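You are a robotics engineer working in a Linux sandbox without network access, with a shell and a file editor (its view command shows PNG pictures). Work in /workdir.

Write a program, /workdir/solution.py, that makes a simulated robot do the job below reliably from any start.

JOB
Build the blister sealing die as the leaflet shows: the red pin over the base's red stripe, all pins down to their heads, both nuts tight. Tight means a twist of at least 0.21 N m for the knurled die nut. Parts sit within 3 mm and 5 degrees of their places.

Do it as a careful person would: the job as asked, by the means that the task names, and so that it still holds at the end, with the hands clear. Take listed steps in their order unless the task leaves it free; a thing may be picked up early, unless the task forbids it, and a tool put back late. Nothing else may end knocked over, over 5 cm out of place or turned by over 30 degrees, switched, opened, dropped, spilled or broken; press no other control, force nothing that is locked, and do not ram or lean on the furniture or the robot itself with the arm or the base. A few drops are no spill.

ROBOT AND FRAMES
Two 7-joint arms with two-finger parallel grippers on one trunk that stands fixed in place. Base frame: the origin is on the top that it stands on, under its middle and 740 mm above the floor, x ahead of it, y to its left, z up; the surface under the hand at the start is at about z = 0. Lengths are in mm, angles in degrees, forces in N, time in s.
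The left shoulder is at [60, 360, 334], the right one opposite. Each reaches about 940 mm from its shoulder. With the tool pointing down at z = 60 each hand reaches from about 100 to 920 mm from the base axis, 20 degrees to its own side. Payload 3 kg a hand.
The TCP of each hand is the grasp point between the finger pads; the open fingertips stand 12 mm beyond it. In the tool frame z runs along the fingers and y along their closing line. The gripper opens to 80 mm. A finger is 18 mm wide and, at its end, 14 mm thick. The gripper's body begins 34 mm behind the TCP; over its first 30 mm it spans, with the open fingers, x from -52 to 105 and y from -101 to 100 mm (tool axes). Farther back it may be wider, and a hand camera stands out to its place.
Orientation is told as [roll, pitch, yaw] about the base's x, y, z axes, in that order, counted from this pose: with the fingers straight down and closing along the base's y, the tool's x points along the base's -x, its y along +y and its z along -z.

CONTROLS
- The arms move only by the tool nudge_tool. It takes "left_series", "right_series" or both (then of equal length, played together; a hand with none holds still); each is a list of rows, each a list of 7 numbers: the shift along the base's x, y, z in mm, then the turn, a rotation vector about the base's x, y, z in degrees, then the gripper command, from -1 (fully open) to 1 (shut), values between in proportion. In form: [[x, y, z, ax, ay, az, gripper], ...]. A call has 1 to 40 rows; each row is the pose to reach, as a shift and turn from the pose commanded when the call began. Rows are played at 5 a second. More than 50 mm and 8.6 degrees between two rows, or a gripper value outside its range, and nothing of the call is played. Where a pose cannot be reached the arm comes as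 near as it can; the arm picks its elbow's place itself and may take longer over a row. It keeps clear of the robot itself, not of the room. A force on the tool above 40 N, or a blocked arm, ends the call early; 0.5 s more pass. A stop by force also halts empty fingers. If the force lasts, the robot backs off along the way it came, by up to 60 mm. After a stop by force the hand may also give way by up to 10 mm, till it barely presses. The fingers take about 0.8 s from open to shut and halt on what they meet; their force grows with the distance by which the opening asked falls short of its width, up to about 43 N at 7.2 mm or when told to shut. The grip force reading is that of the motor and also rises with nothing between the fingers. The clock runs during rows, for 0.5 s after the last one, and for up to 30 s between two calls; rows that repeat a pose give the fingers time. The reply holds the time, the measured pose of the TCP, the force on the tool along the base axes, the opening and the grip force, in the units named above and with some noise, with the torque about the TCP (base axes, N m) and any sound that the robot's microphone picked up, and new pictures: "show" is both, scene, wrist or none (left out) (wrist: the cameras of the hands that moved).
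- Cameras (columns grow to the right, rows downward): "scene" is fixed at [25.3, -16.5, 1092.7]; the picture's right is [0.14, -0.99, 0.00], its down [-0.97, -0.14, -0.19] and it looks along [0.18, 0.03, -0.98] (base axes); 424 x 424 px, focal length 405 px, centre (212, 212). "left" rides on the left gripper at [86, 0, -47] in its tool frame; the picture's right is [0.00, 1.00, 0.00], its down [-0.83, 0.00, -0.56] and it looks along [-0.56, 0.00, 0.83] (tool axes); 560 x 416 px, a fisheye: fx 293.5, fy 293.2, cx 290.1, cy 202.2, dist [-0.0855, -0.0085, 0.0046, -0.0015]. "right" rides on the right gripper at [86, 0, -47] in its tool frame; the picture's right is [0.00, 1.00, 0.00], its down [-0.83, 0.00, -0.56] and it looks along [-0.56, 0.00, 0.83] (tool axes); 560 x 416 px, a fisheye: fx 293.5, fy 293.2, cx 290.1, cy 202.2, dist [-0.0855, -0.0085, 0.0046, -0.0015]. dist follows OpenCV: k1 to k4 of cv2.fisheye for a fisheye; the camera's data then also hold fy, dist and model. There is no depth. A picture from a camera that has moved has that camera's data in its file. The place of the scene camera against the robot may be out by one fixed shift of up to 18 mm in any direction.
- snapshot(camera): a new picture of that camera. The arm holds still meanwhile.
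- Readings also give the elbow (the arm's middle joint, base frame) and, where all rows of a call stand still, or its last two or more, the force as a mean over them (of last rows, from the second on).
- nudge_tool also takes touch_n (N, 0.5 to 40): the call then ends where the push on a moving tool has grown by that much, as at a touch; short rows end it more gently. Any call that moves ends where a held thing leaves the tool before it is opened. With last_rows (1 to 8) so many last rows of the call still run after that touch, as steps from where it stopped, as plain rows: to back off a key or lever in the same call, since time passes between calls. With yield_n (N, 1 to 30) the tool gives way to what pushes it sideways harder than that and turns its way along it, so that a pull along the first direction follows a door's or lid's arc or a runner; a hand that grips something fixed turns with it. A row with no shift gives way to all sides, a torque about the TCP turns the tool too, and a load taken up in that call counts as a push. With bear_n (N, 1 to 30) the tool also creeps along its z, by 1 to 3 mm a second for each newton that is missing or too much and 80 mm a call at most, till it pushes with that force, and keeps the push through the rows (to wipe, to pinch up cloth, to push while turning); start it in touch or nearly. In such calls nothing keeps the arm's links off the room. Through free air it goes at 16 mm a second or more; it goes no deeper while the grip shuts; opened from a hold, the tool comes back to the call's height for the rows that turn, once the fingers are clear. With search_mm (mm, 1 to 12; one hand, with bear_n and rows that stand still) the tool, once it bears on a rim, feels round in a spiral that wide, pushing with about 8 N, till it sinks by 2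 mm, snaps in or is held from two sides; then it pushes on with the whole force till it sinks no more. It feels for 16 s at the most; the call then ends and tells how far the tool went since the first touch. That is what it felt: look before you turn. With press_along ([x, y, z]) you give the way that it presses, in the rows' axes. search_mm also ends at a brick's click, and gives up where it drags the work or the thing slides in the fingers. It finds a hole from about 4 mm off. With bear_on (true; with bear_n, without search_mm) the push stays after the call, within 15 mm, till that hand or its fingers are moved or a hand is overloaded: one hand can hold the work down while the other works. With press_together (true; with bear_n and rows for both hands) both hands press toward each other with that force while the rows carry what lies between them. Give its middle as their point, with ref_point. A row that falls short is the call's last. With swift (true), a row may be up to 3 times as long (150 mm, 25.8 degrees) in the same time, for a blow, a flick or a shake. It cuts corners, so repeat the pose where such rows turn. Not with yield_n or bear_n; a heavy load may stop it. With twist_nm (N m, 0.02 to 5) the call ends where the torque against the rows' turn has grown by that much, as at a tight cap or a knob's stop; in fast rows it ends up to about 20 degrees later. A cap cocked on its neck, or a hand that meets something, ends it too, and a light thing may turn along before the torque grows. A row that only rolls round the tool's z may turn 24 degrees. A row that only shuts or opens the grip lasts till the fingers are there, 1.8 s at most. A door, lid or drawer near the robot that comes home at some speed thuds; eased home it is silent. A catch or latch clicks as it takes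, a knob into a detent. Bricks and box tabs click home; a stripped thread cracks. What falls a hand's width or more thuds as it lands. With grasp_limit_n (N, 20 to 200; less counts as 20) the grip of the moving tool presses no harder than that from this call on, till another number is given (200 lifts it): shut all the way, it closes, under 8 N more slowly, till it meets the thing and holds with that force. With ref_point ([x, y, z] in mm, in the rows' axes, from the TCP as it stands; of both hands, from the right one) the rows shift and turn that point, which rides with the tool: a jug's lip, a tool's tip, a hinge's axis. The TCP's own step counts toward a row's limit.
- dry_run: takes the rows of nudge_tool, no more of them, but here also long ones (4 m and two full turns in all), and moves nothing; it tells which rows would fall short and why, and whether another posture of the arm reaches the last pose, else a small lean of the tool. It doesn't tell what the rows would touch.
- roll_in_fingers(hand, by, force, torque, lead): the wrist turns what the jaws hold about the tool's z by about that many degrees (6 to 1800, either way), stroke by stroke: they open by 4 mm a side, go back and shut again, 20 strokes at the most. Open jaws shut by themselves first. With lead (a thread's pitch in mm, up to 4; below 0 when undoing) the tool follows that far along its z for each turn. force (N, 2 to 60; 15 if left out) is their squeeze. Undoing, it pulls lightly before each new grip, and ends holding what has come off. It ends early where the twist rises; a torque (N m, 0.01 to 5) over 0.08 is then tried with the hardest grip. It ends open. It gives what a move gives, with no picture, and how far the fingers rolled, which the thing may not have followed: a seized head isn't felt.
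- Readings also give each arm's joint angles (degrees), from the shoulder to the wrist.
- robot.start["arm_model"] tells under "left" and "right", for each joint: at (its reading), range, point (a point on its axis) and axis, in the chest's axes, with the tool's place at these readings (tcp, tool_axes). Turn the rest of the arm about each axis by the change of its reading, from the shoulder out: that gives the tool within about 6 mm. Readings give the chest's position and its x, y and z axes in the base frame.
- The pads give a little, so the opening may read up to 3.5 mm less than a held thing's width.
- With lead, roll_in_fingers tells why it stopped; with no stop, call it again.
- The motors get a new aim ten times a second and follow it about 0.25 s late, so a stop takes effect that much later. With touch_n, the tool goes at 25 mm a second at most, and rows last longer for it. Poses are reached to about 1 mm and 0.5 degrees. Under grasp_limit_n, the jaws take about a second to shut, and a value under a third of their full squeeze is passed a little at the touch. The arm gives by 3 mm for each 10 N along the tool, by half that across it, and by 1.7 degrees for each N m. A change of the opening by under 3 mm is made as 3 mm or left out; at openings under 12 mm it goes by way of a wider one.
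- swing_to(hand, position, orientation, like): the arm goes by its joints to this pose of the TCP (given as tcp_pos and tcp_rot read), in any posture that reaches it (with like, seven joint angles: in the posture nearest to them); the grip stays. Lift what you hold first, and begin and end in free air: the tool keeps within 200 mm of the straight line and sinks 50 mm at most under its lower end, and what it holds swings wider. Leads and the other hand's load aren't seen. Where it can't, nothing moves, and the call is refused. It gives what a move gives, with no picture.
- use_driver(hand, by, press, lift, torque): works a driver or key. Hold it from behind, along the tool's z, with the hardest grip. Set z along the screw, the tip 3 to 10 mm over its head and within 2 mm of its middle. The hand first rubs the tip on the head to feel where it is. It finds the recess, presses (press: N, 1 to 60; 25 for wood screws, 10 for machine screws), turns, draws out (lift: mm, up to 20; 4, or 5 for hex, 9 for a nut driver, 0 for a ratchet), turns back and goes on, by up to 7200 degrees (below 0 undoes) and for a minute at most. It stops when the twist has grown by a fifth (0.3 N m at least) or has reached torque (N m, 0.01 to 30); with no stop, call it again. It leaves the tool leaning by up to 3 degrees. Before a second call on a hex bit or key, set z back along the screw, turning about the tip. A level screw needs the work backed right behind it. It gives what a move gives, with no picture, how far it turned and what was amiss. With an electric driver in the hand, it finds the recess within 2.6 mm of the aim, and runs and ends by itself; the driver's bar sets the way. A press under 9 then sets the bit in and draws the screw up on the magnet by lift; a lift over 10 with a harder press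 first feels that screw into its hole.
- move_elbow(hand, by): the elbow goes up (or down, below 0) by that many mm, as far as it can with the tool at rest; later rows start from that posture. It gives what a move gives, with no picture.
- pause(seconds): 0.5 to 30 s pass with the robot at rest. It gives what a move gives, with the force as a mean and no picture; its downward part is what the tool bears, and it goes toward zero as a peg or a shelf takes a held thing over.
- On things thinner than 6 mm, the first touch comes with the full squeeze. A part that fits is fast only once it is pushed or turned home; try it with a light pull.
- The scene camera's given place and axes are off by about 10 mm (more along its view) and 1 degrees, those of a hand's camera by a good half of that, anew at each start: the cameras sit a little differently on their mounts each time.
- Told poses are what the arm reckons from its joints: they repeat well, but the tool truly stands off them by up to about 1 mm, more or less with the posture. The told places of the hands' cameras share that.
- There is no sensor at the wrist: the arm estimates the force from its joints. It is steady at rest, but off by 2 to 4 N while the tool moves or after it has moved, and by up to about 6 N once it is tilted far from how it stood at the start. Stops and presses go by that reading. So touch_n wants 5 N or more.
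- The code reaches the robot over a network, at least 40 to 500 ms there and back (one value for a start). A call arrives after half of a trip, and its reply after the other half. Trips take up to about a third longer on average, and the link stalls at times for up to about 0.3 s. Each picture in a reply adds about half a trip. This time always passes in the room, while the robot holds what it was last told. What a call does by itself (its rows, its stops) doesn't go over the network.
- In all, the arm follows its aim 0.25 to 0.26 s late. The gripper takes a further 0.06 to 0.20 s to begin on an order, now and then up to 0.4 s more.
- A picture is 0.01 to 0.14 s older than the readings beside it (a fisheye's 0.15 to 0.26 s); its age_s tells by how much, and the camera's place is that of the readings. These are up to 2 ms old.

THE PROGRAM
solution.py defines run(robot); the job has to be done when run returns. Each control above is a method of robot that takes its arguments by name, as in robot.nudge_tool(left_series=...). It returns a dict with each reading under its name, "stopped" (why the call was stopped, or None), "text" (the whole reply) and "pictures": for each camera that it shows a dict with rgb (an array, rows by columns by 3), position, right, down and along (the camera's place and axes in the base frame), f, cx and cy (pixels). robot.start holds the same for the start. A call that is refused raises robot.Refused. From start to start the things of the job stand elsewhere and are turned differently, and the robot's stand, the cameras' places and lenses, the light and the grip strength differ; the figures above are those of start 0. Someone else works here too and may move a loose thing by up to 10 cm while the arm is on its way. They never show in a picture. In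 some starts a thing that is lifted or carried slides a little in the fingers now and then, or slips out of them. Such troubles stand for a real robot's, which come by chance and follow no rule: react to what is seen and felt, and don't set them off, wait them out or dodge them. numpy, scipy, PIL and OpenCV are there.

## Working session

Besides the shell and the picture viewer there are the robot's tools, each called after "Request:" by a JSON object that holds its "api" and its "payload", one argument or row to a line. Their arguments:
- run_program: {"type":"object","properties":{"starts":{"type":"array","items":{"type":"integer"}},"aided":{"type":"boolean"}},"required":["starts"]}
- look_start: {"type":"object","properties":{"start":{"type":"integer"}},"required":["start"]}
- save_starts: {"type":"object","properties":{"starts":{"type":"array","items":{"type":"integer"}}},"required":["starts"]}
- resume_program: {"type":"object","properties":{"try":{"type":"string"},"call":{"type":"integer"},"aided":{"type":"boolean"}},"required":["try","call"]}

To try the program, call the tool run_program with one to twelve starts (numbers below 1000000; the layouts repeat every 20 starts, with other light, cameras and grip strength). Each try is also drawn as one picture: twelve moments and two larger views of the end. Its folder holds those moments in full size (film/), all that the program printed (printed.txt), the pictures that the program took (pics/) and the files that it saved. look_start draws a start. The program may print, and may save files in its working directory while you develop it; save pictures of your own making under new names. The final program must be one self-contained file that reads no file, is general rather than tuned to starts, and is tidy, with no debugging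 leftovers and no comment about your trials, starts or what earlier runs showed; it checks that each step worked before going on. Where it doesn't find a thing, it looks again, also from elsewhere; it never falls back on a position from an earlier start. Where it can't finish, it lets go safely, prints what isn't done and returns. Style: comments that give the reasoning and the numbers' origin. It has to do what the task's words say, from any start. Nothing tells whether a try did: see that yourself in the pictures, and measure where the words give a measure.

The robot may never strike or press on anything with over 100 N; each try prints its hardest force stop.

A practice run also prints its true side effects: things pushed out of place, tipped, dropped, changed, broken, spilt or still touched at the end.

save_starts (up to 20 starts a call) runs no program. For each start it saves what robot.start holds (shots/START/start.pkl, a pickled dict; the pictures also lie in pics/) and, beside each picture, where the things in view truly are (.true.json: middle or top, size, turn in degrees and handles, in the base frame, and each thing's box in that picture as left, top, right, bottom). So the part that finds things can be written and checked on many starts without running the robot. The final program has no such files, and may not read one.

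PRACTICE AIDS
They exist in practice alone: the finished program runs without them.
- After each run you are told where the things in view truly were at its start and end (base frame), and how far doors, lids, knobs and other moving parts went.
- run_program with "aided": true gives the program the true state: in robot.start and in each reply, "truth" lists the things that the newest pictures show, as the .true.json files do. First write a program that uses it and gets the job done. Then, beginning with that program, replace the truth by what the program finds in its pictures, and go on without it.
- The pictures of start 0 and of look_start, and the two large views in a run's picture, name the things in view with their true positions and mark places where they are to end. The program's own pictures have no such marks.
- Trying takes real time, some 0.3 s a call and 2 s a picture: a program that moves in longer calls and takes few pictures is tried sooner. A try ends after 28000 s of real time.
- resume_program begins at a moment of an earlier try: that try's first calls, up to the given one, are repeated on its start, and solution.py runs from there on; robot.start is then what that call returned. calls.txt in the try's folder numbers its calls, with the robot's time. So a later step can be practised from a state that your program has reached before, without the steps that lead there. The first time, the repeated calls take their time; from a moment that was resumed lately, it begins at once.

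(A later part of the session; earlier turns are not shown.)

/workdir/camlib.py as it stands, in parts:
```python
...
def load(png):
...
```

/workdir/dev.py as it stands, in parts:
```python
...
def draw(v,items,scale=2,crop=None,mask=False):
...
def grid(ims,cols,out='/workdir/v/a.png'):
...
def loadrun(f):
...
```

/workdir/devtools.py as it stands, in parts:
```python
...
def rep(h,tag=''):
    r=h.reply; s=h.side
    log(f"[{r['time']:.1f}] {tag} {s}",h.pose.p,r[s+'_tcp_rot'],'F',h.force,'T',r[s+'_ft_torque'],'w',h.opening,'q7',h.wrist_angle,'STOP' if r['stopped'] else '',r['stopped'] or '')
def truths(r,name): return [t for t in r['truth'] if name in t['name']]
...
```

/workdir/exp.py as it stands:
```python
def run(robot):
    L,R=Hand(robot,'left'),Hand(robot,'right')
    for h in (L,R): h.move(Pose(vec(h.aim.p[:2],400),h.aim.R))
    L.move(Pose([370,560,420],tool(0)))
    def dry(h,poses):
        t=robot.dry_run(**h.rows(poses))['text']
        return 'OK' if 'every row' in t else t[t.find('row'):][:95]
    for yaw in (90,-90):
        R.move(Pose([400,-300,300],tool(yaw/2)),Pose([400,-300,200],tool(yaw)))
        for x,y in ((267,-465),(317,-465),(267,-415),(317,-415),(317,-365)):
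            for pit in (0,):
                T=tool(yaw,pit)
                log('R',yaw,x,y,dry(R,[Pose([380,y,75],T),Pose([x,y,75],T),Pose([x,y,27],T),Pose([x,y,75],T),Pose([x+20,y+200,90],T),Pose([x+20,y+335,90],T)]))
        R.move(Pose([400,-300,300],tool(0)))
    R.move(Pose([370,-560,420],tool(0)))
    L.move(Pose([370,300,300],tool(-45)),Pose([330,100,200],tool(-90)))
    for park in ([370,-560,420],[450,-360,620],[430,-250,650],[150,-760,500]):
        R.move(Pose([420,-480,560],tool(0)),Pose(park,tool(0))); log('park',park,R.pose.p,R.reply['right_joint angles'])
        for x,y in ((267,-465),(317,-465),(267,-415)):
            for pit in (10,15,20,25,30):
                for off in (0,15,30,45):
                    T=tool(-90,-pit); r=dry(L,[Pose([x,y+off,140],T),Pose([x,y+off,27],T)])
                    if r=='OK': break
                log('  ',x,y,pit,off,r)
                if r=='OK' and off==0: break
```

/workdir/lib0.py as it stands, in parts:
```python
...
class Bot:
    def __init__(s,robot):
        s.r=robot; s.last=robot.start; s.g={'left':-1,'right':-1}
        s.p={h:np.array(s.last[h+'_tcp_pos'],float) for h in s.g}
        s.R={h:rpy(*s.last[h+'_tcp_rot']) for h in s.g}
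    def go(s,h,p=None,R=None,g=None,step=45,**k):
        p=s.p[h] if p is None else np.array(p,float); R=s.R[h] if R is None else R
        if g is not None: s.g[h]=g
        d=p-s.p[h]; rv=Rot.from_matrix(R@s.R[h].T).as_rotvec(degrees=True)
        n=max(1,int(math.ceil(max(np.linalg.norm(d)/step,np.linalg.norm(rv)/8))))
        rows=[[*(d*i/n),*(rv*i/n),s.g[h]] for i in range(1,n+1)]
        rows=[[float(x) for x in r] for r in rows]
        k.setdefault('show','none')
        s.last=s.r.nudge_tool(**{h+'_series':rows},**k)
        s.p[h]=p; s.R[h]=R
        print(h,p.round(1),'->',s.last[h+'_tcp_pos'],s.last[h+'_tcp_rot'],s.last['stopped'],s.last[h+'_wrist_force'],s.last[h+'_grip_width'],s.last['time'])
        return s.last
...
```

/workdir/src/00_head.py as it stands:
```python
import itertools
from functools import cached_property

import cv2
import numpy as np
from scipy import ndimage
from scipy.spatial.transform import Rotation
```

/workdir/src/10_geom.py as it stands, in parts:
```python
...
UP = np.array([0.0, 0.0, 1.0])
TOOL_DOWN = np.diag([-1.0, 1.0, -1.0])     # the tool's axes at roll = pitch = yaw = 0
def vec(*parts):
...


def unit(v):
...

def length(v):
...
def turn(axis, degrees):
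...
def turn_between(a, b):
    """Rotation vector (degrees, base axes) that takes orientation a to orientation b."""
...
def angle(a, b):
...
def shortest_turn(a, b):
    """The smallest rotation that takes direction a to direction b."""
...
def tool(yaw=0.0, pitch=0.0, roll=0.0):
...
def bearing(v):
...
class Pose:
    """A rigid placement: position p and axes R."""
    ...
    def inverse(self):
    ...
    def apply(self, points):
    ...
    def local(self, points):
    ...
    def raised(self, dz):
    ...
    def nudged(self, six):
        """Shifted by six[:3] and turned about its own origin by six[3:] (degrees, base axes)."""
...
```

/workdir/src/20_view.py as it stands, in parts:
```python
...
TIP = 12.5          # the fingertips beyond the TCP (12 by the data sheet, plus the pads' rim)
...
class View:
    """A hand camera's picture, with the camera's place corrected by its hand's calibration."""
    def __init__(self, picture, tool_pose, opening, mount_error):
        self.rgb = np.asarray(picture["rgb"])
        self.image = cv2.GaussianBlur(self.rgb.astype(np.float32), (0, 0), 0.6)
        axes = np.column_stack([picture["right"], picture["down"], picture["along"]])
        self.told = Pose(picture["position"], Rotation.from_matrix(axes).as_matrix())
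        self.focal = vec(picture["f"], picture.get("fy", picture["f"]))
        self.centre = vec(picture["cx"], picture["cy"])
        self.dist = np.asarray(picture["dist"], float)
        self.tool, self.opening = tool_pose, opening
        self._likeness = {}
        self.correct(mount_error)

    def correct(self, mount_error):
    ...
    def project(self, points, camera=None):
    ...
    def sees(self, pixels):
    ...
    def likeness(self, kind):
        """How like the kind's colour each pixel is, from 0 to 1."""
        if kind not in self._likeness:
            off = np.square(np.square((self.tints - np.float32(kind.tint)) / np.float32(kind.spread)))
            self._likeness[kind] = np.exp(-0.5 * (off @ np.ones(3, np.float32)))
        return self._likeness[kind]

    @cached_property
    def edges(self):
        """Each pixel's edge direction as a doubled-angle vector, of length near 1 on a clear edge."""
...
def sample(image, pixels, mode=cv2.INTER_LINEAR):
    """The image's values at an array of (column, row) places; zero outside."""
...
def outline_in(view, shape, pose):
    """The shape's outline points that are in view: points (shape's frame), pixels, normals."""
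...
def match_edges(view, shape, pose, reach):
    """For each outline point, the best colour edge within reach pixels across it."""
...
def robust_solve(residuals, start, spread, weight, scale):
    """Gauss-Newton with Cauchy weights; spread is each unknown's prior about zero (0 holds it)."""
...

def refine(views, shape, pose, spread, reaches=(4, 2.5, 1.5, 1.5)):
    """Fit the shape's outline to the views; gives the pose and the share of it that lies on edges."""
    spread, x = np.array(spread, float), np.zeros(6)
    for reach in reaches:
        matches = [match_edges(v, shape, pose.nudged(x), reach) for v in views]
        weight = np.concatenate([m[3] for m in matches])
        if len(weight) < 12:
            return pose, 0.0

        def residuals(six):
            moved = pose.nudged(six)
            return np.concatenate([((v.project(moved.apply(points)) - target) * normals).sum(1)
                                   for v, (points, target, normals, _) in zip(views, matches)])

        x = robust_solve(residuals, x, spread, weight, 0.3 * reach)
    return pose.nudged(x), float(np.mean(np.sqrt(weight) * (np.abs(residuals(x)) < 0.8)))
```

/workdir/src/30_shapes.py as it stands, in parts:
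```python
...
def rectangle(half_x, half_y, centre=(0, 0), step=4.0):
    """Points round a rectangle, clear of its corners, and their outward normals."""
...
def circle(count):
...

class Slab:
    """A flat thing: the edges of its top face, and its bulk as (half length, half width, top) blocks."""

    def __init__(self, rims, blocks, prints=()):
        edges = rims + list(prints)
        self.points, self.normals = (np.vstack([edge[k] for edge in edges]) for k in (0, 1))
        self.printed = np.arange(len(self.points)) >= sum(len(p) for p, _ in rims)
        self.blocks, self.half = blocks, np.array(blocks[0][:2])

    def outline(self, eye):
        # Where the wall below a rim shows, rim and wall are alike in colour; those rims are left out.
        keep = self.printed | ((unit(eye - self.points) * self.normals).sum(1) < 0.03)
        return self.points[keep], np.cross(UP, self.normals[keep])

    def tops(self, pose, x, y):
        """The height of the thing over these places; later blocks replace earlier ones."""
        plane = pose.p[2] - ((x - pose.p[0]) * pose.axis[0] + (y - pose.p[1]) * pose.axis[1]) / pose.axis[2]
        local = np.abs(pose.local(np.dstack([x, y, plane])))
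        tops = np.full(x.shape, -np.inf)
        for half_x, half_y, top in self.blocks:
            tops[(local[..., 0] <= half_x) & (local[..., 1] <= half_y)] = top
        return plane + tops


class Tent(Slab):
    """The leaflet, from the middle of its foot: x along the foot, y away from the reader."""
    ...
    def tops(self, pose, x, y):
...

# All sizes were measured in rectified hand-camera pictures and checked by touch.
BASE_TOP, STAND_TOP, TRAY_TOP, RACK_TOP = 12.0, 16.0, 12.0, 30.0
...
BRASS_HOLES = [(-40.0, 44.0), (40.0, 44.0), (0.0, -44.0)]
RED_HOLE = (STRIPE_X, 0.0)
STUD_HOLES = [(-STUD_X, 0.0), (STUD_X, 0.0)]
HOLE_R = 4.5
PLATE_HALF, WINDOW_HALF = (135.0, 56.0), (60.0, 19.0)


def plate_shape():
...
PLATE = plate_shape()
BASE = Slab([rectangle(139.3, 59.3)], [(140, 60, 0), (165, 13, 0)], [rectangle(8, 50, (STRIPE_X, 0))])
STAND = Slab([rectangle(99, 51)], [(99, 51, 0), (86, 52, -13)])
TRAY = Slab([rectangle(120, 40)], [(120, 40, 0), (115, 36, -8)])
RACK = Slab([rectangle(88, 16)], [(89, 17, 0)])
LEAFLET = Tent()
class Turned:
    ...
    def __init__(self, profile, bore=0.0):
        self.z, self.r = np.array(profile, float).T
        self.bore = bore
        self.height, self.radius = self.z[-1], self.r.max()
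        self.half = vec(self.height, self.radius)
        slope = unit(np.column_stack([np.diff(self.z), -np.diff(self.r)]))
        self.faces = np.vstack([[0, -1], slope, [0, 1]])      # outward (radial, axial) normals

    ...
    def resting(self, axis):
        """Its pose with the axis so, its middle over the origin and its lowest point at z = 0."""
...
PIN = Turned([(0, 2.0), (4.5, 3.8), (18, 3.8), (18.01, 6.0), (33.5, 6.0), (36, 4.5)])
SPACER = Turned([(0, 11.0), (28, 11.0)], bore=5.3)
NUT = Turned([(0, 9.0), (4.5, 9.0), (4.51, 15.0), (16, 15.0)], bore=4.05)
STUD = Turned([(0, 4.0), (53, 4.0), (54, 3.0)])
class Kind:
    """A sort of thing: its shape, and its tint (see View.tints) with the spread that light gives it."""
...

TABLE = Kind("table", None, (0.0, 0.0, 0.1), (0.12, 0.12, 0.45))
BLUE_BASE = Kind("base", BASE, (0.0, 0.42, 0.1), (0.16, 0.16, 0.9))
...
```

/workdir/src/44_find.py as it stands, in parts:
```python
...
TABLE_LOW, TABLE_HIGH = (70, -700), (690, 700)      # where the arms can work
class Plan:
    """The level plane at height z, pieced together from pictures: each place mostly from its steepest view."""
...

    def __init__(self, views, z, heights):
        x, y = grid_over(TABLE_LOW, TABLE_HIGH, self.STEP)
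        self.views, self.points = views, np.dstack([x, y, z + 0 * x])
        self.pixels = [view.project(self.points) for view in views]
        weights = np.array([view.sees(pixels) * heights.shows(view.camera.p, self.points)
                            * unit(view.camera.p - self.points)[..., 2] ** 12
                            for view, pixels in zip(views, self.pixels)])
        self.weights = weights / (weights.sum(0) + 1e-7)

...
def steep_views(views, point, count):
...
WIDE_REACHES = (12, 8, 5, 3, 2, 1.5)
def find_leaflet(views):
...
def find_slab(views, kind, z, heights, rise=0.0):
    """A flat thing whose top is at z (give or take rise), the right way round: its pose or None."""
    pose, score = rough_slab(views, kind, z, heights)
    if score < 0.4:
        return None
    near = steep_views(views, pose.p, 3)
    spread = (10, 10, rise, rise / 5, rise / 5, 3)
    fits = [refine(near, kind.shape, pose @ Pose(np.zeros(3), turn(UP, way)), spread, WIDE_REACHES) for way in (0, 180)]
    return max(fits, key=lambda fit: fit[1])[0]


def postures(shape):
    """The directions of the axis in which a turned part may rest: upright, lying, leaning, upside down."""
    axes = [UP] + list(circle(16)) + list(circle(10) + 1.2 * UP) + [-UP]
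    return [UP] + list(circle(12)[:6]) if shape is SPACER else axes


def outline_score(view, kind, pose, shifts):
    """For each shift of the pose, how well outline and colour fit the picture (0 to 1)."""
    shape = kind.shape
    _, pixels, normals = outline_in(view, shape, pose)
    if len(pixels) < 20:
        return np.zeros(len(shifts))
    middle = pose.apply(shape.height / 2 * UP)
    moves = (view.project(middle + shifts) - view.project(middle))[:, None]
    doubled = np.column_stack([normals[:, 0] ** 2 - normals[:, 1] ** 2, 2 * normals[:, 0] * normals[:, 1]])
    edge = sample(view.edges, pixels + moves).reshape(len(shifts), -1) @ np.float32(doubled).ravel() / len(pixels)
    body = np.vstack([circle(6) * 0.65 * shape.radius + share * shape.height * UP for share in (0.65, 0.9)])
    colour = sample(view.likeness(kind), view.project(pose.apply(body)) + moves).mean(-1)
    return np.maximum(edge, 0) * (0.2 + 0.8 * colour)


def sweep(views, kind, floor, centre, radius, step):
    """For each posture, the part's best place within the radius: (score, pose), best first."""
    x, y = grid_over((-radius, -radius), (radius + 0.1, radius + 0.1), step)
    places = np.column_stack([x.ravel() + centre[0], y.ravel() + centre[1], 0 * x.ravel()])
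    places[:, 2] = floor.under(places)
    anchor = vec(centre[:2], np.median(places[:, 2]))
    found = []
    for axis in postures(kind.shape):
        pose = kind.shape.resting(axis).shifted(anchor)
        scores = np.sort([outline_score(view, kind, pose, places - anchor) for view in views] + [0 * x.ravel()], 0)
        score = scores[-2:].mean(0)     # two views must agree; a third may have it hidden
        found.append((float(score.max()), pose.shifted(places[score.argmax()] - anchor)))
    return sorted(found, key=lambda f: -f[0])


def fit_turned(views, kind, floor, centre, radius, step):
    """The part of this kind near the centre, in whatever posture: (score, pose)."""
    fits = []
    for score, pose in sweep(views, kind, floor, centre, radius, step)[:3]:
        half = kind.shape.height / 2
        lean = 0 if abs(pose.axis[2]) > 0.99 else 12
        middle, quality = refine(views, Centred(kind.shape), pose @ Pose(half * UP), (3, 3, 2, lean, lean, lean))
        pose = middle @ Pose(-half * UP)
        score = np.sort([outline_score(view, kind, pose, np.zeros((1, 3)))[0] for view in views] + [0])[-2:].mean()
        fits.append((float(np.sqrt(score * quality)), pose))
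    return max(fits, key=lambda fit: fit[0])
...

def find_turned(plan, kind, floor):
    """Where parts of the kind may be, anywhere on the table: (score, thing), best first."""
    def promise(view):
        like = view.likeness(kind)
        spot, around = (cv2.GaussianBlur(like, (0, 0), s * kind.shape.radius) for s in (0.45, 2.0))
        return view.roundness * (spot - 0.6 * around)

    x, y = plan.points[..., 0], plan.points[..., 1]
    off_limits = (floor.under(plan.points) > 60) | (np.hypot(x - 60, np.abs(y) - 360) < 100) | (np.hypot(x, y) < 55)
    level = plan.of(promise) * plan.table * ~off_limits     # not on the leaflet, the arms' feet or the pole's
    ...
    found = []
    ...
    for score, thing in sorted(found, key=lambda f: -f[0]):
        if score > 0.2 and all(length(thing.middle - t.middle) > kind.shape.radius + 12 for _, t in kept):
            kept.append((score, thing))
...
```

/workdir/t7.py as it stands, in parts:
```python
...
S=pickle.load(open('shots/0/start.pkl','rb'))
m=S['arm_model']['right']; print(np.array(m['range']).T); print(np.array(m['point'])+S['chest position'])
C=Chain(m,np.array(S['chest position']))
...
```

```bash
cd /workdir
python - <<'E'
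import re
p='/workdir/src/20_view.py'; s=open(p).read()
# likeness: keep only the last kind
s=s.replace("        self._likeness = {}\n","        self._likeness = None, None\n")
s=s.replace('''        if kind not in self._likeness:
            off = np.square(np.square((self.tints - np.float32(kind.tint)) / np.float32(kind.spread)))
            self._likeness[kind] = np.exp(-0.5 * (off @ np.ones(3, np.float32)))
        return self._likeness[kind]
''','''        if self._likeness[0] is not kind:
            off = np.square(np.square((self.tints - np.float32(kind.tint)) / np.float32(kind.spread)))
            self._likeness = kind, np.exp(-0.5 * (off @ np.ones(3, np.float32)))
        return self._likeness[1]
''')
s=re.sub(r"\n    def plan\(self.*?points\n\n","\n",s,flags=re.S,count=1)
a=s.index("def refine(")
s=s[:a]+'''def refine(views, shape, pose, spread, reaches=(4, 2.5, 1.5, 1.5), axes=np.eye(3)):
    """Fit the shape's outline to the views; gives the pose and the share of it that lies on edges.

    spread tells how far it may shift along, and turn about, these axes through its middle."""
    spread, x = np.array(spread, float), np.zeros(6)
    centred, back = pose @ Pose(shape.middle), Pose(-shape.middle)

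    def moved(six):
        return centred.nudged(vec(axes @ six[:3], axes @ six[3:])) @ back

    for reach in reaches:
        matches = [match_edges(v, shape, moved(x), reach) for v in views]
        weight = np.concatenate([m[3] for m in matches])
        if len(weight) < 12:
            return pose, 0.0

        def residuals(six):
            trial = moved(six)
            return np.concatenate([((v.project(trial.apply(points)) - target) * normals).sum(1)
                                   for v, (points, target, normals, _) in zip(views, matches)])

        x = robust_solve(residuals, x, spread, weight, 0.3 * reach)
    return moved(x), float(np.mean(np.sqrt(weight) * (np.abs(residuals(x)) < 0.8)))


'''
open(p,'w').write(s)

p='/workdir/src/30_shapes.py'; s=open(p).read()
s=s.replace('''class Slab:
    """A flat thing: the edges of its top face, and its bulk as (half length, half width, top) blocks."""

''','''def shell(low, high, step):
    """Points on the faces of a box."""
    sides = [np.linspace(a, b, int(np.ceil((b - a) / step)) + 1) for a, b in zip(low, high)]
    points = np.array(list(itertools.product(*sides)))
    return points[((points == low) | (points == high)).any(1)]


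class Slab:
    """A flat thing: the edges of its top face, and its bulk as (half length, half width, top) blocks."""

    middle = np.zeros(3)

''')
s=s.replace('''        self.blocks, self.half = blocks, np.array(blocks[0][:2])
''','''        self.blocks, self.half = blocks, np.array(blocks[0][:2])
        self.skin = rectangle(*(self.half - 8), step=20)[0]       # where its colour shows
        self.bulk = shell(vec(-self.half, -10), vec(self.half, 0), 15)
''')
s=s.replace('''        self.half = vec(self.height, self.radius)
''','''        self.half, self.middle = vec(self.height, self.radius), self.height / 2 * UP
        self.skin = np.vstack([circle(6) * 0.65 * self.radius + share * self.height * UP for share in (0.65, 0.9)])
        self.bulk = np.vstack([circle(8) * r + z * UP for z, r in profile])
''')
a=s.index("TABLE = Kind(")
s=s[:a]+'''class Part(Kind):
    """A kind that is handled: the jaws take it across this width, on the band between two heights of its
    axis (of a plate: of the web beside its window), with the TCP at the height hold if there is room."""

    def __init__(self, name, shape, tint, spread, width, band, hold):
        super().__init__(name, shape, tint, spread)
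        self.width, self.band, self.hold = width, band, hold


TABLE = Kind("table", None, (0.0, 0.0, 0.1), (0.12, 0.12, 0.45))
BLUE_BASE = Kind("base", BASE, (0.0, 0.42, 0.1), (0.16, 0.16, 0.9))
GREY_TRAY = Kind("tray", TRAY, (0.26, 0.19, -0.45), (0.1, 0.1, 0.55))
WHITE_RACK = Kind("rack", RACK, (0.28, 0.15, 0.55), (0.1, 0.1, 0.4))
PAPER = Kind("leaflet", LEAFLET, (0.3, 0.12, 0.4), (0.13, 0.13, 0.45))
WOODEN_STAND, STEEL_STUD = Kind("stand", STAND), Kind("stud", STUD)
# The holds leave the fingertips just above what the seated part rests on.
CAVITY_PLATE = Part("cavity plate", PLATE, (0.56, 0.0, -0.15), (0.2, 0.16, 0.8), 37, (-10, 0), 0.5)
GASKET = Part("gasket", PLATE, (0.75, -0.3, 0.1), (0.17, 0.14, 0.8), 37, (-5, 0), 6)
DIE_SPACER = Part("spacer", SPACER, (0.26, 0.17, 0.0), (0.14, 0.13, 1.0), 22, (0, 28), 26)
DIE_NUT = Part("nut", NUT, (0.27, 0.21, -1.4), (0.16, 0.16, 0.8), 30, (4.5, 16), 16)
BRASS_PIN = Part("brass pin", PIN, (0.38, -0.38, -0.25), (0.2, 0.25, 1.1), 12, (18.5, 34), 32)
RED_PIN = Part("red pin", PIN, (1.25, 0.08, -0.35), (0.45, 0.22, 1.1), 12, (18.5, 34), 32)


'''
open(p,'w').write(s)
E
cat > src/42_room.py <<'E'
# ------------------------------------------------------------------ the room as a height map

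class Thing:
    def __init__(self, kind, pose):
        self.kind, self.pose = kind, pose

    @property
    def middle(self):
        return self.pose.apply(self.kind.shape.middle)


def grid_over(low, high, step):
    return np.meshgrid(np.arange(low[0], high[0], step), np.arange(low[1], high[1], step), indexing="ij")


def placed(points, poses):
    """The points of a rigid thing at each of these poses."""
    axes, origins = np.float32([pose.R.T for pose in poses]), np.float32([pose.p for pose in poses])
    return np.float32(points) @ axes + origins[:, None]


class Heights:
    """The top of these things over the table, in cells of 2 mm. Whatever is clear of it can rise straight up."""

    LOW, HIGH, STEP = vec(-100, -800), vec(900, 800), 2.0
    X, Y = grid_over(LOW, HIGH, STEP)

    def __init__(self, things, least=0.0):
        self.z = np.full(self.X.shape, least, np.float32)
        self._grown = {0: self.z}
        for thing in things:
            reach = length(thing.kind.shape.half) + 20
            (a, b), (c, d) = (self.cells(thing.pose.p + s * reach) for s in (-1, 1))
            part = np.s_[a:c + 1, b:d + 1]
            self.z[part] = np.maximum(self.z[part], thing.kind.shape.tops(thing.pose, self.X[part], self.Y[part]))

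    def cells(self, points):
        cells = np.rint((points[..., :2] - np.float32(self.LOW)) / self.STEP).astype(np.int32)
        return tuple(np.clip(cells[..., k], 0, self.z.shape[k] - 1) for k in (0, 1))

    def under(self, points, margin=0):
        """The greatest height within the margin round each point."""
        if margin not in self._grown:
            size = 2 * int(margin / self.STEP) + 1
            self._grown[margin] = cv2.dilate(self.z, cv2.getStructuringElement(cv2.MORPH_ELLIPSE, (size, size)))
        return self._grown[margin][self.cells(points)]

    def gaps(self, clouds, margin=0):
        """How far each cloud of points may sink before it touches; below zero, how far it must rise."""
        return (clouds[..., 2] - self.under(clouds, margin)).min(-1)

    def shows(self, eye, points):
        """Which of the points can be seen from the eye."""
        shown = np.ones(points.shape[:-1], bool)
        for share in np.linspace(0.2, 0.9, 14) ** 2:
            way = points + share * (eye - points)
            shown &= way[..., 2] > self.under(way) - 2
        return shown


E
python - <<'E'
p='/workdir/src/44_find.py'; s=open(p).read()
a=s.index("def outline_score("); b=s.index("def find_turned(")
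s=s[:a]+'''def outline_score(view, kind, pose, shifts):
    """For each shift of the pose, how well outline and colour fit the picture (0 to 1)."""
    points, pixels, normals = outline_in(view, kind.shape, pose)
    if len(pixels) < 20:
        return np.zeros(len(shifts))

    def shifted(points):
        places = pose.apply(points)
        start = view.project(places)
        slopes = np.array([view.project(places + step) - start for step in np.eye(3)])
        return np.float32(start) + np.tensordot(np.float32(shifts), np.float32(slopes), 1)

    doubled = np.column_stack([normals[:, 0] ** 2 - normals[:, 1] ** 2, 2 * normals[:, 0] * normals[:, 1]])
    edge = sample(view.edges, shifted(points)).reshape(len(shifts), -1) @ np.float32(doubled).ravel() / len(pixels)
    skin = shifted(kind.shape.skin)
    seen = view.sees(skin)
    colour = (sample(view.likeness(kind), skin) * seen).sum(1) / np.maximum(seen.sum(1), 1)
    return np.maximum(edge, 0) * (0.2 + 0.8 * colour)


def agreed_score(views, kind, pose, shifts=np.zeros((1, 3))):
    """The mean of the two best views' scores: two must agree, while a third may have the part hidden."""
    return np.sort([outline_score(view, kind, pose, shifts) for view in views], 0)[-2:].mean(0)


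def scored_fit(views, kind, pose, spread, **options):
    pose, quality = refine(views, kind.shape, pose, spread, **options)
    return float(np.sqrt(agreed_score(views, kind, pose)[0] * quality)), pose


def best_of(scored):
    return max(scored, key=lambda entry: entry[0])


def fit_turned(views, kind, floor, centre, radius, step, guesses=()):
    """The part of this kind near the centre, in whatever posture it rests: (score, pose)."""
    x, y = grid_over((-radius, -radius), (radius + 0.1, radius + 0.1), step)
    places = np.column_stack([x.ravel() + centre[0], y.ravel() + centre[1], 0 * x.ravel()])
    places[:, 2] = floor.under(places)
    anchor = vec(centre[:2], np.median(places[:, 2]))
    rough = []
    for axis in postures(kind.shape):
        pose = kind.shape.resting(axis).shifted(anchor)
        scores = agreed_score(views, kind, pose, places - anchor)
        rough.append((scores.max(), pose.shifted(places[scores.argmax()] - anchor)))
    upright, others = rough[0][1], [pose for _, pose in sorted(rough[1:], key=lambda entry: -entry[0])[:2]]
    fits = []
    for pose in [upright, *others, *guesses]:
        lean = 0 if abs(pose.axis[2]) > 0.999 else 12
        score, pose = scored_fit(views, kind, pose, (3, 3, 2, lean, lean, lean))
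        fits.append((score * (0.88 if lean else 1), pose))      # a fit that is free to tilt always gains a little
    return best_of(fits)


def fit_plate(views, kind, guess):
    """The plate near this pose, either way round: (score, pose)."""
    return best_of(scored_fit(views, kind, guess @ Pose(np.zeros(3), turn(UP, way)), (6, 6, 3, 1, 1, 3),
                              reaches=WIDE_REACHES) for way in (0, 180))


def fit_held(view, kind, held):
    """The part in the fingers, where it can only have slid along the pads and turned between them."""
    axes = view.tool.R
    x, z = grid_over((-12, -12), (12.1, 12.1), 1.0)
    slides = np.column_stack([x.ravel(), 0 * x.ravel(), z.ravel()]) @ axes.T
    rough = []
    for swing in np.arange(-10, 10.1) * (1.5 if kind.shape is PLATE else 4):
        pose = view.tool @ Pose(np.zeros(3), turn([0, 1, 0], swing)) @ held
        scores = outline_score(view, kind, pose, slides)
        rough.append((scores.max(), pose.shifted(slides[scores.argmax()])))
    still = scored_fit([view], kind, view.tool @ held, (1, 0.3, 1, 0.3, 1.5, 0.3), axes=axes)
    slid = scored_fit([view], kind, best_of(rough)[1], (3, 0.3, 3, 0.3, 4, 0.3), axes=axes)
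    score, pose = slid if slid[0] > 1.15 * still[0] else still
    return score, view.tool.inverse() @ pose


def fit_seated(views, kind, seat, depth):
    """The part on its stud or in its hole, at the seat or up to depth above it: (score, pose)."""
    lifts = np.arange(0, depth + 0.1, 1.0)[:, None] * UP
    pose = seat.shifted(lifts[agreed_score(views, kind, seat, lifts).argmax()])
    if kind.shape is PLATE:
        return scored_fit(views, kind, pose, (2, 2, 4, 2, 2, 1), reaches=WIDE_REACHES)
    return scored_fit(views, kind, pose, (0.4, 0.4, 3, 0, 0, 0))


'''+s[b:]
s=s.replace('''    fits = [refine(near, kind.shape, pose @ Pose(np.zeros(3), turn(UP, way)), spread, WIDE_REACHES) for way in (0, 180)]
''','''    fits = [refine(near, kind.shape, pose @ Pose(np.zeros(3), turn(UP, way)), spread, WIDE_REACHES) for way in (0, 180)]
''')
s=s.replace('''    def __init__(self, views, z, heights):
        x, y = grid_over(TABLE_LOW, TABLE_HIGH, self.STEP)
        self.views, self.points = views, np.dstack([x, y, z + 0 * x])
''','''    def __init__(self, views, z, heights, draped=False):
        x, y = grid_over(TABLE_LOW, TABLE_HIGH, self.STEP)
        self.views, self.points = views, np.dstack([x, y, z + 0 * x])
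        if draped:
            self.points[..., 2] = np.clip(heights.under(self.points) + 8, z, 70)
''')
open(p,'w').write(s)
E
cat > t8.py <<'E'
from dev import *
L=loadrun('/workdir/runs/009_start0/data.pkl')
K={'spacer':DIE_SPACER,'cavity':CAVITY_PLATE,'gasket':GASKET,'nut':DIE_NUT}
def tpose(t,k):
    if k.shape is PLATE: return Pose(vec(t['centre'][:2],t['foot_top_z'][1]),turn(UP,t['yaw']))
    return Pose(vec(t['centre'])-k.shape.middle)
def near(e,k,p):
    n={'brass pin':'brass','red pin':'red'}.get(k.name,k.name.split()[0])
    c=[t for t in e['truth'] if n in t['name']]
    return tpose(min(c,key=lambda t:length(vec(t['centre'])-p)),k) if c else None
ims=[]
for i,e in enumerate(L):
    w=e['tag'].split()
    if len(w)<2: continue
    k=K.get(w[0],BRASS_PIN if i<51 else RED_PIN); v=e['v']; t=near(e,k,v.tool.p); t0=time.time()
    if t is None or 52<i<56: continue
    if w[1]=='hover':
        fl=Heights([],4 if k in(DIE_SPACER,DIE_NUT) else 0)
        s,p=fit_plate([v],k,t.shifted([3,-2,0])) if k.shape is PLATE else fit_turned([v],k,fl,t.p+[3,-2,0],14,1.0)
        if k.shape is PLATE: print('   other way',[round(scored_fit([v],k,t@Pose([d,0,0],turn(UP,w_)),(6,6,3,1,1,3),reaches=WIDE_REACHES)[0],2) for w_,d in((180,0),(0,25),(0,50))])
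    elif w[1] in('held','above'):
        g=v.tool.inverse()@t; s,h=fit_held(v,k,g); p=v.tool@h
        g2=Pose([4,0,-5],turn([0,1,0],8))@g; s2,h2=fit_held(v,k,g2); print('   from slid guess',round(s2,2),h2.p-h.p,round(angle(h2.axis,h.axis),1))
    elif w[1]=='after':
        s,p=fit_seated([v],k,t.raised(-5),20)
    else: continue
    print(i,e['tag'],round(s,2),'err',p.p-t.p,'tilt',round(p.tilt,1),round(time.time()-t0,2))
    ims.append(draw(v,[(k.shape,p)],1 if k.shape is PLATE else 1.5,300))
grid(ims[:30],6)
E
python t8.py
```

```text
14 spacer hover 0.75 err [-1.44  0.18  0.45] tilt 0.0 0.29
   from slid guess 0.77 [-0.   -0.   -0.01] 0.1
16 spacer held 0.77 err [-0.57  0.27  0.17] tilt 0.4 0.2
   from slid guess 0.71 [ 0.08  0.   -0.06] 0.0
17 spacer above 0.69 err [-0.64  0.08 -0.07] tilt 0.1 0.33
18 spacer after 0.63 err [-0.29 -0.07  0.31] tilt 0.0 0.11
19 spacer hover 0.82 err [-0.48  0.06  0.77] tilt 0.0 0.2
   from slid guess 0.72 [ 0.06 -0.   -0.06] 0.1
21 spacer held 0.71 err [-0.88  0.21  0.55] tilt 0.3 0.42
   from slid guess 0.31 [ 3.23 -0.86 -3.54] 25.7
22 spacer above 0.69 err [-0.76  0.61  0.85] tilt 0.2 0.34
23 spacer after 0.62 err [-0.07  0.22  0.75] tilt 0.0 0.06
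   other way [0.59, 0.43, 0.48]
24 cavity hover 0.7 err [-0.61  0.2   0.01] tilt 0.1 0.16
   from slid guess 0.57 [ 0.21  0.03 -0.14] 0.2
26 cavity held 0.57 err [-0.63 -0.41  0.45] tilt 0.6 0.22
   from slid guess 0.56 [ 0.2   0.09 -0.09] 0.2
27 cavity above 0.51 err [-1.21 -0.01 -0.32] tilt 0.2 0.27
29 cavity after 0.8 err [-0.73  0.82  0.08] tilt 0.1 0.12
   other way [0.74, 0.51, 0.42]
30 gasket hover 0.92 err [-0.56 -0.1   0.96] tilt 0.2 0.23
   from slid guess 0.8 [-0. -0. -0.] 0.0
32 gasket held 0.8 err [-0.87 -0.15  1.14] tilt 0.1 0.26
   from slid guess 0.83 [ 0.01 -0.   -0.01] 0.0
33 gasket above 0.83 err [0.28 0.13 1.18] tilt 0.1 0.27
35 gasket after 0.93 err [-0.61  0.33  0.98] tilt 0.2 0.19
36 pin hover 0.83 err [-0.27  0.11  0.9 ] tilt 0.0 0.17
   from slid guess 0.69 [ 5.69  0.47 -5.77] 10.9
38 pin held 0.71 err [-0.69 -0.2   1.09] tilt 0.4 0.19
   from slid guess 0.43 [14.65  0.29 -5.81] 43.1
39 pin above 0.58 err [-0.51  0.49  0.84] tilt 0.1 0.18
40 pin after 0.42 err [-0.08  0.1   1.06] tilt 0.0 0.06
41 pin hover 0.68 err [-0.    0.22  0.95] tilt 0.0 0.21
   from slid guess 0.74 [ 0.94  0.09 -0.99] 1.8
43 pin held 0.73 err [-0.43  0.05  1.33] tilt 0.5 0.39
   from slid guess 0.43 [16.23 -0.06 -7.23] 48.3
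44 pin above 0.66 err [0.17 0.42 1.22] tilt 0.4 0.37
45 pin after 0.41 err [-0.18  0.14  0.96] tilt 0.0 0.08
46 pin hover 0.83 err [-0.88  1.    1.03] tilt 0.0 0.55
   from slid guess 0.82 [ 0.76  0.04 -0.79] 1.1
48 pin held 0.82 err [-0.18  0.4   1.19] tilt 0.2 0.42
   from slid guess 0.7 [ 0.6   0.06 -0.7 ] 1.4
49 pin above 0.7 err [-0.11  0.33  0.65] tilt 0.1 0.3
50 pin after 0.48 err [-0.08  0.27  0.35] tilt 0.0 0.12
51 pin hover 0.81 err [-0.06 -0.13  0.56] tilt 0.0 0.27
56 nut hover 0.64 err [-0.88 -0.11  0.8 ] tilt 0.0 0.38
   from slid guess 0.24 [ 7.52 -0.75 -4.59] 7.2
58 nut held 0.45 err [-0.85  0.75 -0.14] tilt 0.7 0.21
   from slid guess 0.86 [-0.47 -0.01  0.27] 0.3
59 nut above 0.86 err [0.65 1.12 0.39] tilt 0.5 0.21
60 nut after 0.81 err [ 0.63 -0.23  0.33] tilt 0.0 0.06
61 nut after 0.82 err [ 0.7  -0.23  0.32] tilt 0.0 0.06
62 nut after 0.42 err [-0.91  0.14  0.48] tilt 0.0 0.07
63 nut after 0.78 err [-0.25 -0.82  0.42] tilt 0.0 0.07
64 nut after 0.92 err [-0.28 -0.63 -0.03] tilt 0.0 0.07
65 nut hover 0.69 err [-0.97 -0.07  0.51] tilt 0.0 0.21
   from slid guess 0.44 [-1.81 -0.13  1.04] 0.9
67 nut held 0.45 err [-0.84  1.22  0.13] tilt 0.8 0.23
   from slid guess 0.78 [-1.45 -0.06  0.81] 0.8
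68 nut above 0.81 err [0.44 1.17 0.2 ] tilt 0.7 0.29
69 nut after 0.72 err [ 0.22 -0.06  0.59] tilt 0.0 0.1
70 nut after 0.71 err [ 0.25 -0.16  0.26] tilt 0.0 0.15
71 nut after 0.5 err [-0.81  0.06  0.7 ] tilt 0.0 0.16
72 nut after 0.62 err [-0.   -0.61  0.61] tilt 0.0 0.15
73 nut after 0.91 err [-0.35 -0.56  0.21] tilt 0.0 0.06
```

```bash
cd /workdir && cat > t9.py <<'E'
from dev import *
L=loadrun('/workdir/runs/009_start0/data.pkl')
ims=[]
for i in (22,38,39,44,49,58,59,68):
    v=L[i]['v']; c=v.project(v.tool.apply([[0,0,5]]))[0]
    for m in (0,1):
        im=v.rgb.copy()
        if m: im[v.free==0]//=3
        ims.append(cv2.resize(cv2.getRectSubPix(im,(150,150),(int(c[0]),int(c[1]))),None,fx=2,fy=2,interpolation=cv2.INTER_CUBIC))
grid(ims,4)
E
python t9.py
```

```text
(no output)
```

View /workdir/v/a.png

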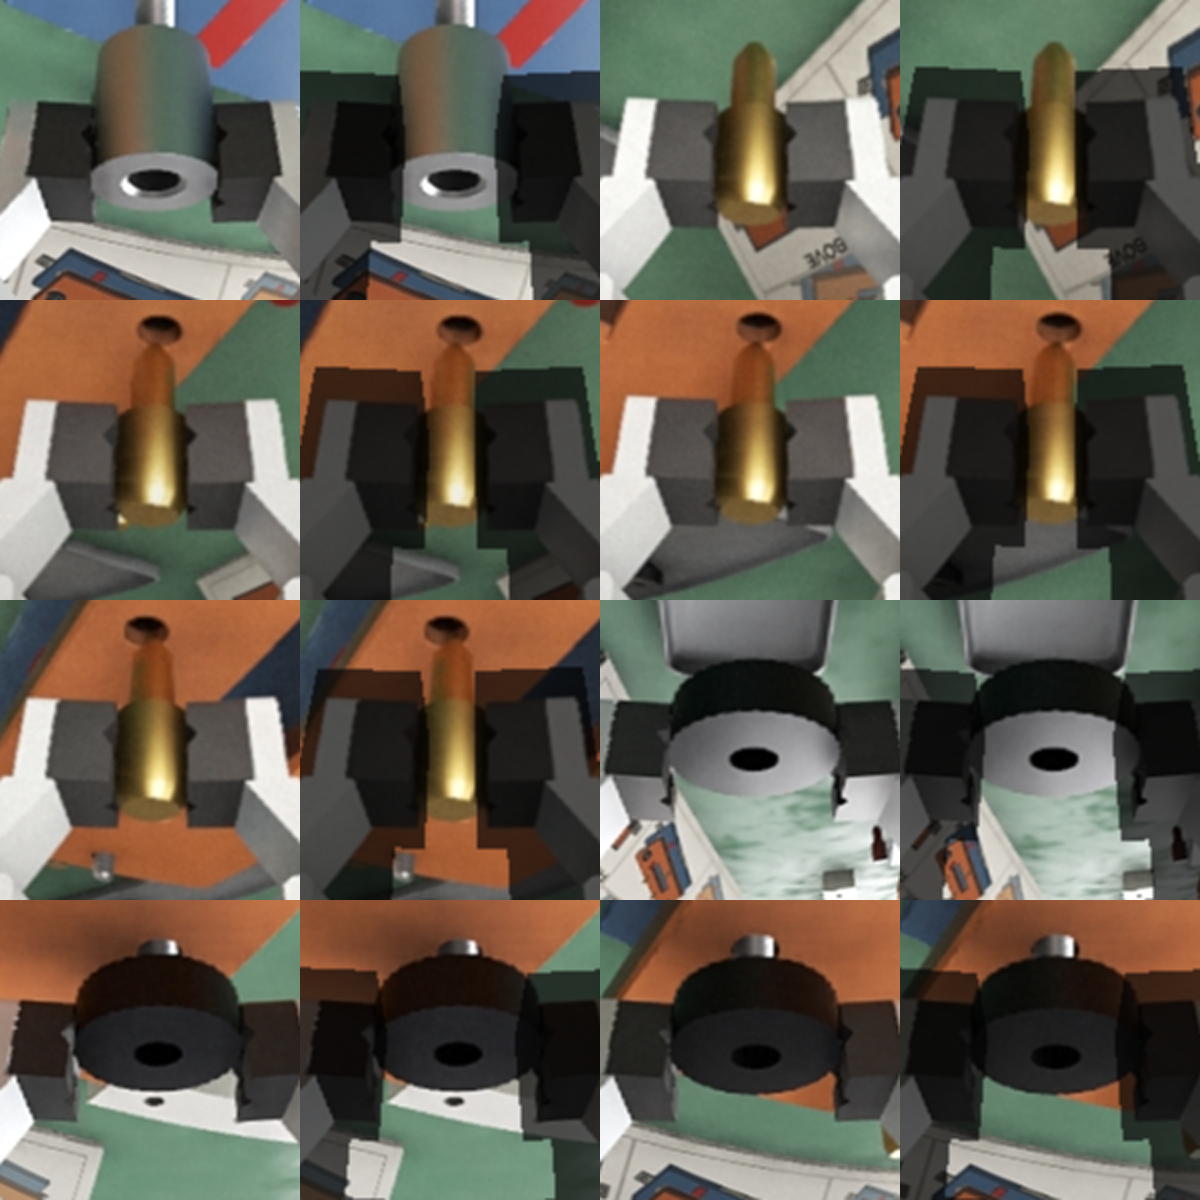

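```bash
cd /workdir && python - <<'E'
p='/workdir/src/44_find.py'; s=open(p).read()
s=s.replace('''        scores = outline_score(view, kind, pose, slides)
''','''        # One view tells depth poorly, so of poses that look alike the least slide is taken.
        scores = outline_score(view, kind, pose, slides) / (1 + (x * x + z * z).ravel() / 300 + (swing / 35) ** 2)
''')
s=s.replace("    for swing in np.arange(-10, 10.1) * (1.5 if kind.shape is PLATE else 4):","    for swing in np.arange(-10, 10.1) * (1.5 if kind.shape is PLATE else 3):")
s=s.rstrip('\n')+'\n\n\n'
open(p,'w').write(s)
E
cat > src/50_hand.py <<'E'
# ------------------------------------------------------------------ one arm

def finger_points(opening, margin=0.0):
    """Both fingers in the tool frame: 18 by 14 mm at the pads, bent outward toward the palm."""
    layers = []
    for z in np.linspace(TIP, -34, 10):
        half, outer = np.interp(z, [-34, -8], [11, 9]) + margin, np.interp(z, [-24, -6], [28, 14]) + margin
        layers.append(shell((-half, 0, z), (half, outer, z), 4.0) if z == TIP else
                      rectangle(half + 2, outer / 2, (0, outer / 2), 5.0)[0].clip((-half, 0, 0), (half, 99, 0)) + z * UP)
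    one = np.vstack(layers) + [0, opening / 2, 0]
    return np.vstack([one, one * [1, -1, 1]])


# The rest of the hand, measured in the other hand's pictures.
CAMERA_PLACE = vec(86, 0, -47)
BODY = np.vstack([shell((-22, -101, -104), (22, 101, -34), 10),                                   # palm
                  shell((-52, -16, -83), (-28, 16, -46), 10),                                     # connector box
                  Pose([95, 0, -66], turn([0, 1, 0], 45)).apply(shell([-12] * 3, [12] * 3, 8)),   # camera
                  shell((30, -13, -80), (80, 13, -72), 10)]                                       # its bracket
                 + [circle(int(0.6 * r)) * r - back * UP for r, back in                           # the last link
                    ((66, 115), (88, 115), (88, 150), (46, 180), (46, 210), (46, 240), (46, 270), (46, 300))])
WRIST_BACK = 207.0      # from the TCP to the sixth joint's level, by the arm model


class Trouble(Exception):
    """A step went wrong in a way that a fresh look and another try may mend."""


def between(a, b, share):
    return a.nudged(share * vec(b.p - a.p, turn_between(a.R, b.R)))


def apart(a, b):
    """Distance and angle between two poses."""
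    return length(b.p - a.p), float(np.degrees(np.arccos(np.clip((np.sum(a.R * b.R) - 1) / 2, -1, 1))))


def subdivide(start, waypoints, step, step_degrees):
    poses = []
    for a, b in zip([start] + list(waypoints), waypoints):
        count = int(np.ceil(max(*np.divide(apart(a, b), (step, step_degrees)), 1)))
        poses += [between(a, b, (k + 1) / count) for k in range(count)]
    return poses


def turned_about(pose, point, degrees):
    """The pose turned about the upright line through the point."""
    return Pose(point, turn(UP, degrees)) @ pose.shifted(-point)


class Hand:
    MID_TWIST = -45.0       # the middle of the last joint's range of -209 to 119 degrees

    def __init__(self, robot, side):
        self.robot, self.side = robot, side
        self.sign = 1 if side == "left" else -1
        self.shoulder = vec(robot.start["arm_model"][side]["point"][1]) + robot.start["chest position"]
        self.note(robot.start)
        self.aim, self.grip = self.pose, -1.0
        self.mount_error = np.zeros(6)
        self.base = None        # the die's base as this arm reckons it, which cancels most of the arm's own error
        self.load = None        # the thing in the fingers
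        self.held = None        # its pose in the tool frame
        self.shunned = []       # (pose, cost): tool poses that were out of reach or led to trouble

    # ---- commands

    def note(self, reply):
        roll, pitch, yaw = reply[self.side + "_tcp_rot"]
        self.pose = Pose(reply[self.side + "_tcp_pos"], tool(yaw, pitch, roll))
        self.opening = reply[self.side + "_grip_width"]
        self.wrist_angle = reply[self.side + "_joint angles"][6]
        self.stopped = reply.get("stopped") or ""
        self.reply = reply

    def rows(self, poses):
        series, last = [], np.zeros(3)
        for pose in poses:
            short = turn_between(self.aim.R, pose.R)
            last = min(short, short - 360 * unit(short), key=lambda way: length(way - last))   # on past half a turn
            series.append(vec(pose.p - self.aim.p, last, self.grip).tolist())
        return {self.side + "_series": series}

    def play(self, poses, **options):
        """Play these rows; True if the tool got to the last one."""
        for first in range(0, len(poses), 20):      # 20 rows turn by less than 180 degrees
            part = poses[first:first + 20]
            self.note(self.robot.nudge_tool(**self.rows(part), show="none", **options))
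            self.aim = part[-1]
            shift, degrees = apart(self.pose, self.aim)
            if self.stopped or shift > 4 or degrees > 2.5 or "bear_n" in options:
                self.aim = self.pose
                self.check_load()
                return False
        self.check_load()
        return True

    def check_load(self):
        if self.load and self.opening < self.load.kind.width - 5:
            name, self.load = self.load.kind.name, None
            raise Trouble(f"the {name} slipped out of the fingers")

    def move(self, *waypoints, step=45, step_degrees=8, **options):
        return self.play(subdivide(self.aim, waypoints, step, step_degrees), **options)

    def go(self, *waypoints, **options):
        if not self.move(*waypoints, **options):
            self.shunned.append((waypoints[-1], 3))
            raise Trouble(f"the {self.side} arm was held up: {self.stopped or 'out of reach'}")

    def feel_to(self, z, force, step=3):
        """Straight up or down to this height, unless the force comes first; gives the height reached."""
        start = self.aim
        self.move(start.raised(z - start.p[2]), step=step, touch_n=force)
        if "row's line" in self.stopped:
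            self.aim = start.raised(self.pose.p[2] - start.p[2])
        return self.pose.p[2]

    def set_opening(self, width):
        self.grip = float(np.clip(1 - width / 40, -1, 1))
        self.play([self.aim])

    def look(self):
        self.note(self.robot.pause(seconds=0.5))    # a picture is up to 0.26 s old; the arm must be still by then
        picture = self.robot.snapshot(camera=self.side)["pictures"][self.side]
        return View(picture, self.pose, self.opening, self.mount_error)

    def reaches(self, poses):
        return "every row is in reach" in self.robot.dry_run(**self.rows(poses))["text"]

    # ---- reach and ways

    def polar(self, pose, twist_near=MID_TWIST):
        """Bearing and radius of the wrist from the shoulder; twist (about the last joint's angle), pitch, roll."""
        off, axes = pose.p - WRIST_BACK * pose.axis - self.shoulder, pose.R @ TOOL_DOWN
        twist = self.sign * (bearing(axes[:, 0]) - bearing(off))
        return vec(bearing(off), np.hypot(*off[:2]), twist_near + (twist - twist_near + 180) % 360 - 180,
                   -np.degrees(np.arcsin(axes[2, 0].clip(-1, 1))), bearing(axes[2, :0:-1]))

    def strain(self, pose):
        """A cost that grows toward the limits of reach, as dry runs map them, and is infinite beyond."""
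        heading, radius, twist, _, _ = self.polar(pose)
        outward = -pose.axis @ turn(UP, heading)[:, 0]      # a wrist that leans outward runs out of joint 6
        if not (295 < radius < 788 and -190 < twist < 100):
            return np.inf
        cost = ((twist - self.MID_TWIST) / 130) ** 4 + ((radius - 540) / 250) ** 8 + (max(outward, 0) / 0.35) ** 2
        for other, weight in self.shunned:
            shift, degrees = apart(pose, other)
            cost += weight * np.exp(-(np.hypot(*(pose.p - other.p)[:2]) / 25) ** 2 - (degrees / 14) ** 2)
        return cost

    def forearm(self, poses):
        """The underside of wrist and forearm at these poses; the forearm rises by 20 degrees or more."""
        wrists = np.array([pose.p - WRIST_BACK * pose.axis for pose in poses])
        inward = unit((self.shoulder - wrists) * [1, 1, 0])
        clouds = [wrists + run * inward + side * np.cross(UP, inward) + (0.35 * max(run - 88, 0) - 70) * UP
                  for run in range(30, 340, 30) for side in (-60, -30, 0, 30, 60)]
        return np.stack(clouds, 1)

    def route(self, start, goal, heights, cargo):
        """Poses that swing round the shoulder, within reach, from over start to over goal, 25 mm over all."""
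        a, b = self.polar(start, self.wrist_angle if start is self.aim else self.MID_TWIST), self.polar(goal)
        poses = []
        for share in np.linspace(0, 1, 2 + int(np.max(np.abs(b - a) / [2.5, 30, 4.5, 5, 5]))):
            heading, radius, twist, pitch, roll = a + share * (b - a)
            axes = tool(heading + self.sign * twist, pitch, roll)
            place = self.shoulder + radius * turn(UP, heading)[:, 0] + WRIST_BACK * axes[:, 2]
            poses.append(Pose(vec(place[:2], start.p[2] + share * (goal.p[2] - start.p[2])), axes))
        bulk = np.vstack([BODY, finger_points(80), finger_points(0), cargo])
        gaps = np.minimum(heights.gaps(placed(bulk, poses), 20), heights.gaps(self.forearm(poses), 20))
        needed = np.array([pose.p[2] for pose in poses]) + np.maximum(25 - gaps, 0)
        levels = np.minimum(np.maximum.accumulate(needed), np.maximum.accumulate(needed[::-1])[::-1])
        return [pose.raised(level - pose.p[2]) for pose, level in zip(poses, levels)]

    def travel(self, goal, heights):
        cargo = self.held.apply(self.load.kind.shape.bulk) if self.load else np.zeros((0, 3))
        way = self.route(self.aim, goal, heights, cargo)
        # The way up and the way down are calls of their own, so that no corner is cut.
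        if way[0].p[2] > self.aim.p[2] + 3:
            self.go(way[0], step=30)
        if way[-1].p[2] > goal.p[2] + 3:
            self.go(*way[1:])
            self.go(goal, step=30)
        else:
            self.go(*way[1:-1], goal)


E
cat > src/60_plan.py <<'E'
# ------------------------------------------------------------------ choosing grasps

class Seat:
    """Where a part may go: its poses there, how far it sinks along the stud or hole that guides it, and
    how far short of the end it may be let go."""

    def __init__(self, kind, poses, depth, slack, on_base=True):
        self.kind, self.local, self.depth, self.slack, self.on_base = kind, poses, depth, slack, on_base
        self.threaded = on_base and kind is DIE_NUT

    def poses(self, hand):
        return [hand.base @ pose for pose in self.local] if self.on_base else self.local


def spun(place):
    return [Pose(place, turn(UP, spin)) for spin in range(0, 360, 15)]


# Heights over the base's top. The studs rise 54 mm; spacer 28, cavity plate 10 and gasket 5 make a stack of 43.
STUD_HEIGHT, STACK = 54.0, 43.0
THREAD_START = 51.0         # a nut drops 3 mm over the stud's plain end before the thread takes it
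FIRST_STROKE = -150.0       # clockwise, to start a nut


def leaflet_steps():
    """The seats in the leaflet's order; those of one step may be filled in any order."""
    studs = STUD_HOLES[::-1]
    return [[Seat(DIE_SPACER, spun(vec(stud, 0)), STUD_HEIGHT, 14) for stud in studs],
            [Seat(CAVITY_PLATE, [Pose([0, 0, 38])], STUD_HEIGHT - 28, 8)],
            [Seat(GASKET, [Pose([0, 0, STACK])], STUD_HEIGHT - 38, 7)],
            [Seat(BRASS_PIN, spun(vec(hole, STACK - 18)), 18, 9) for hole in BRASS_HOLES],
            [Seat(RED_PIN, spun(vec(RED_HOLE, STACK - 18)), 18, 9)],
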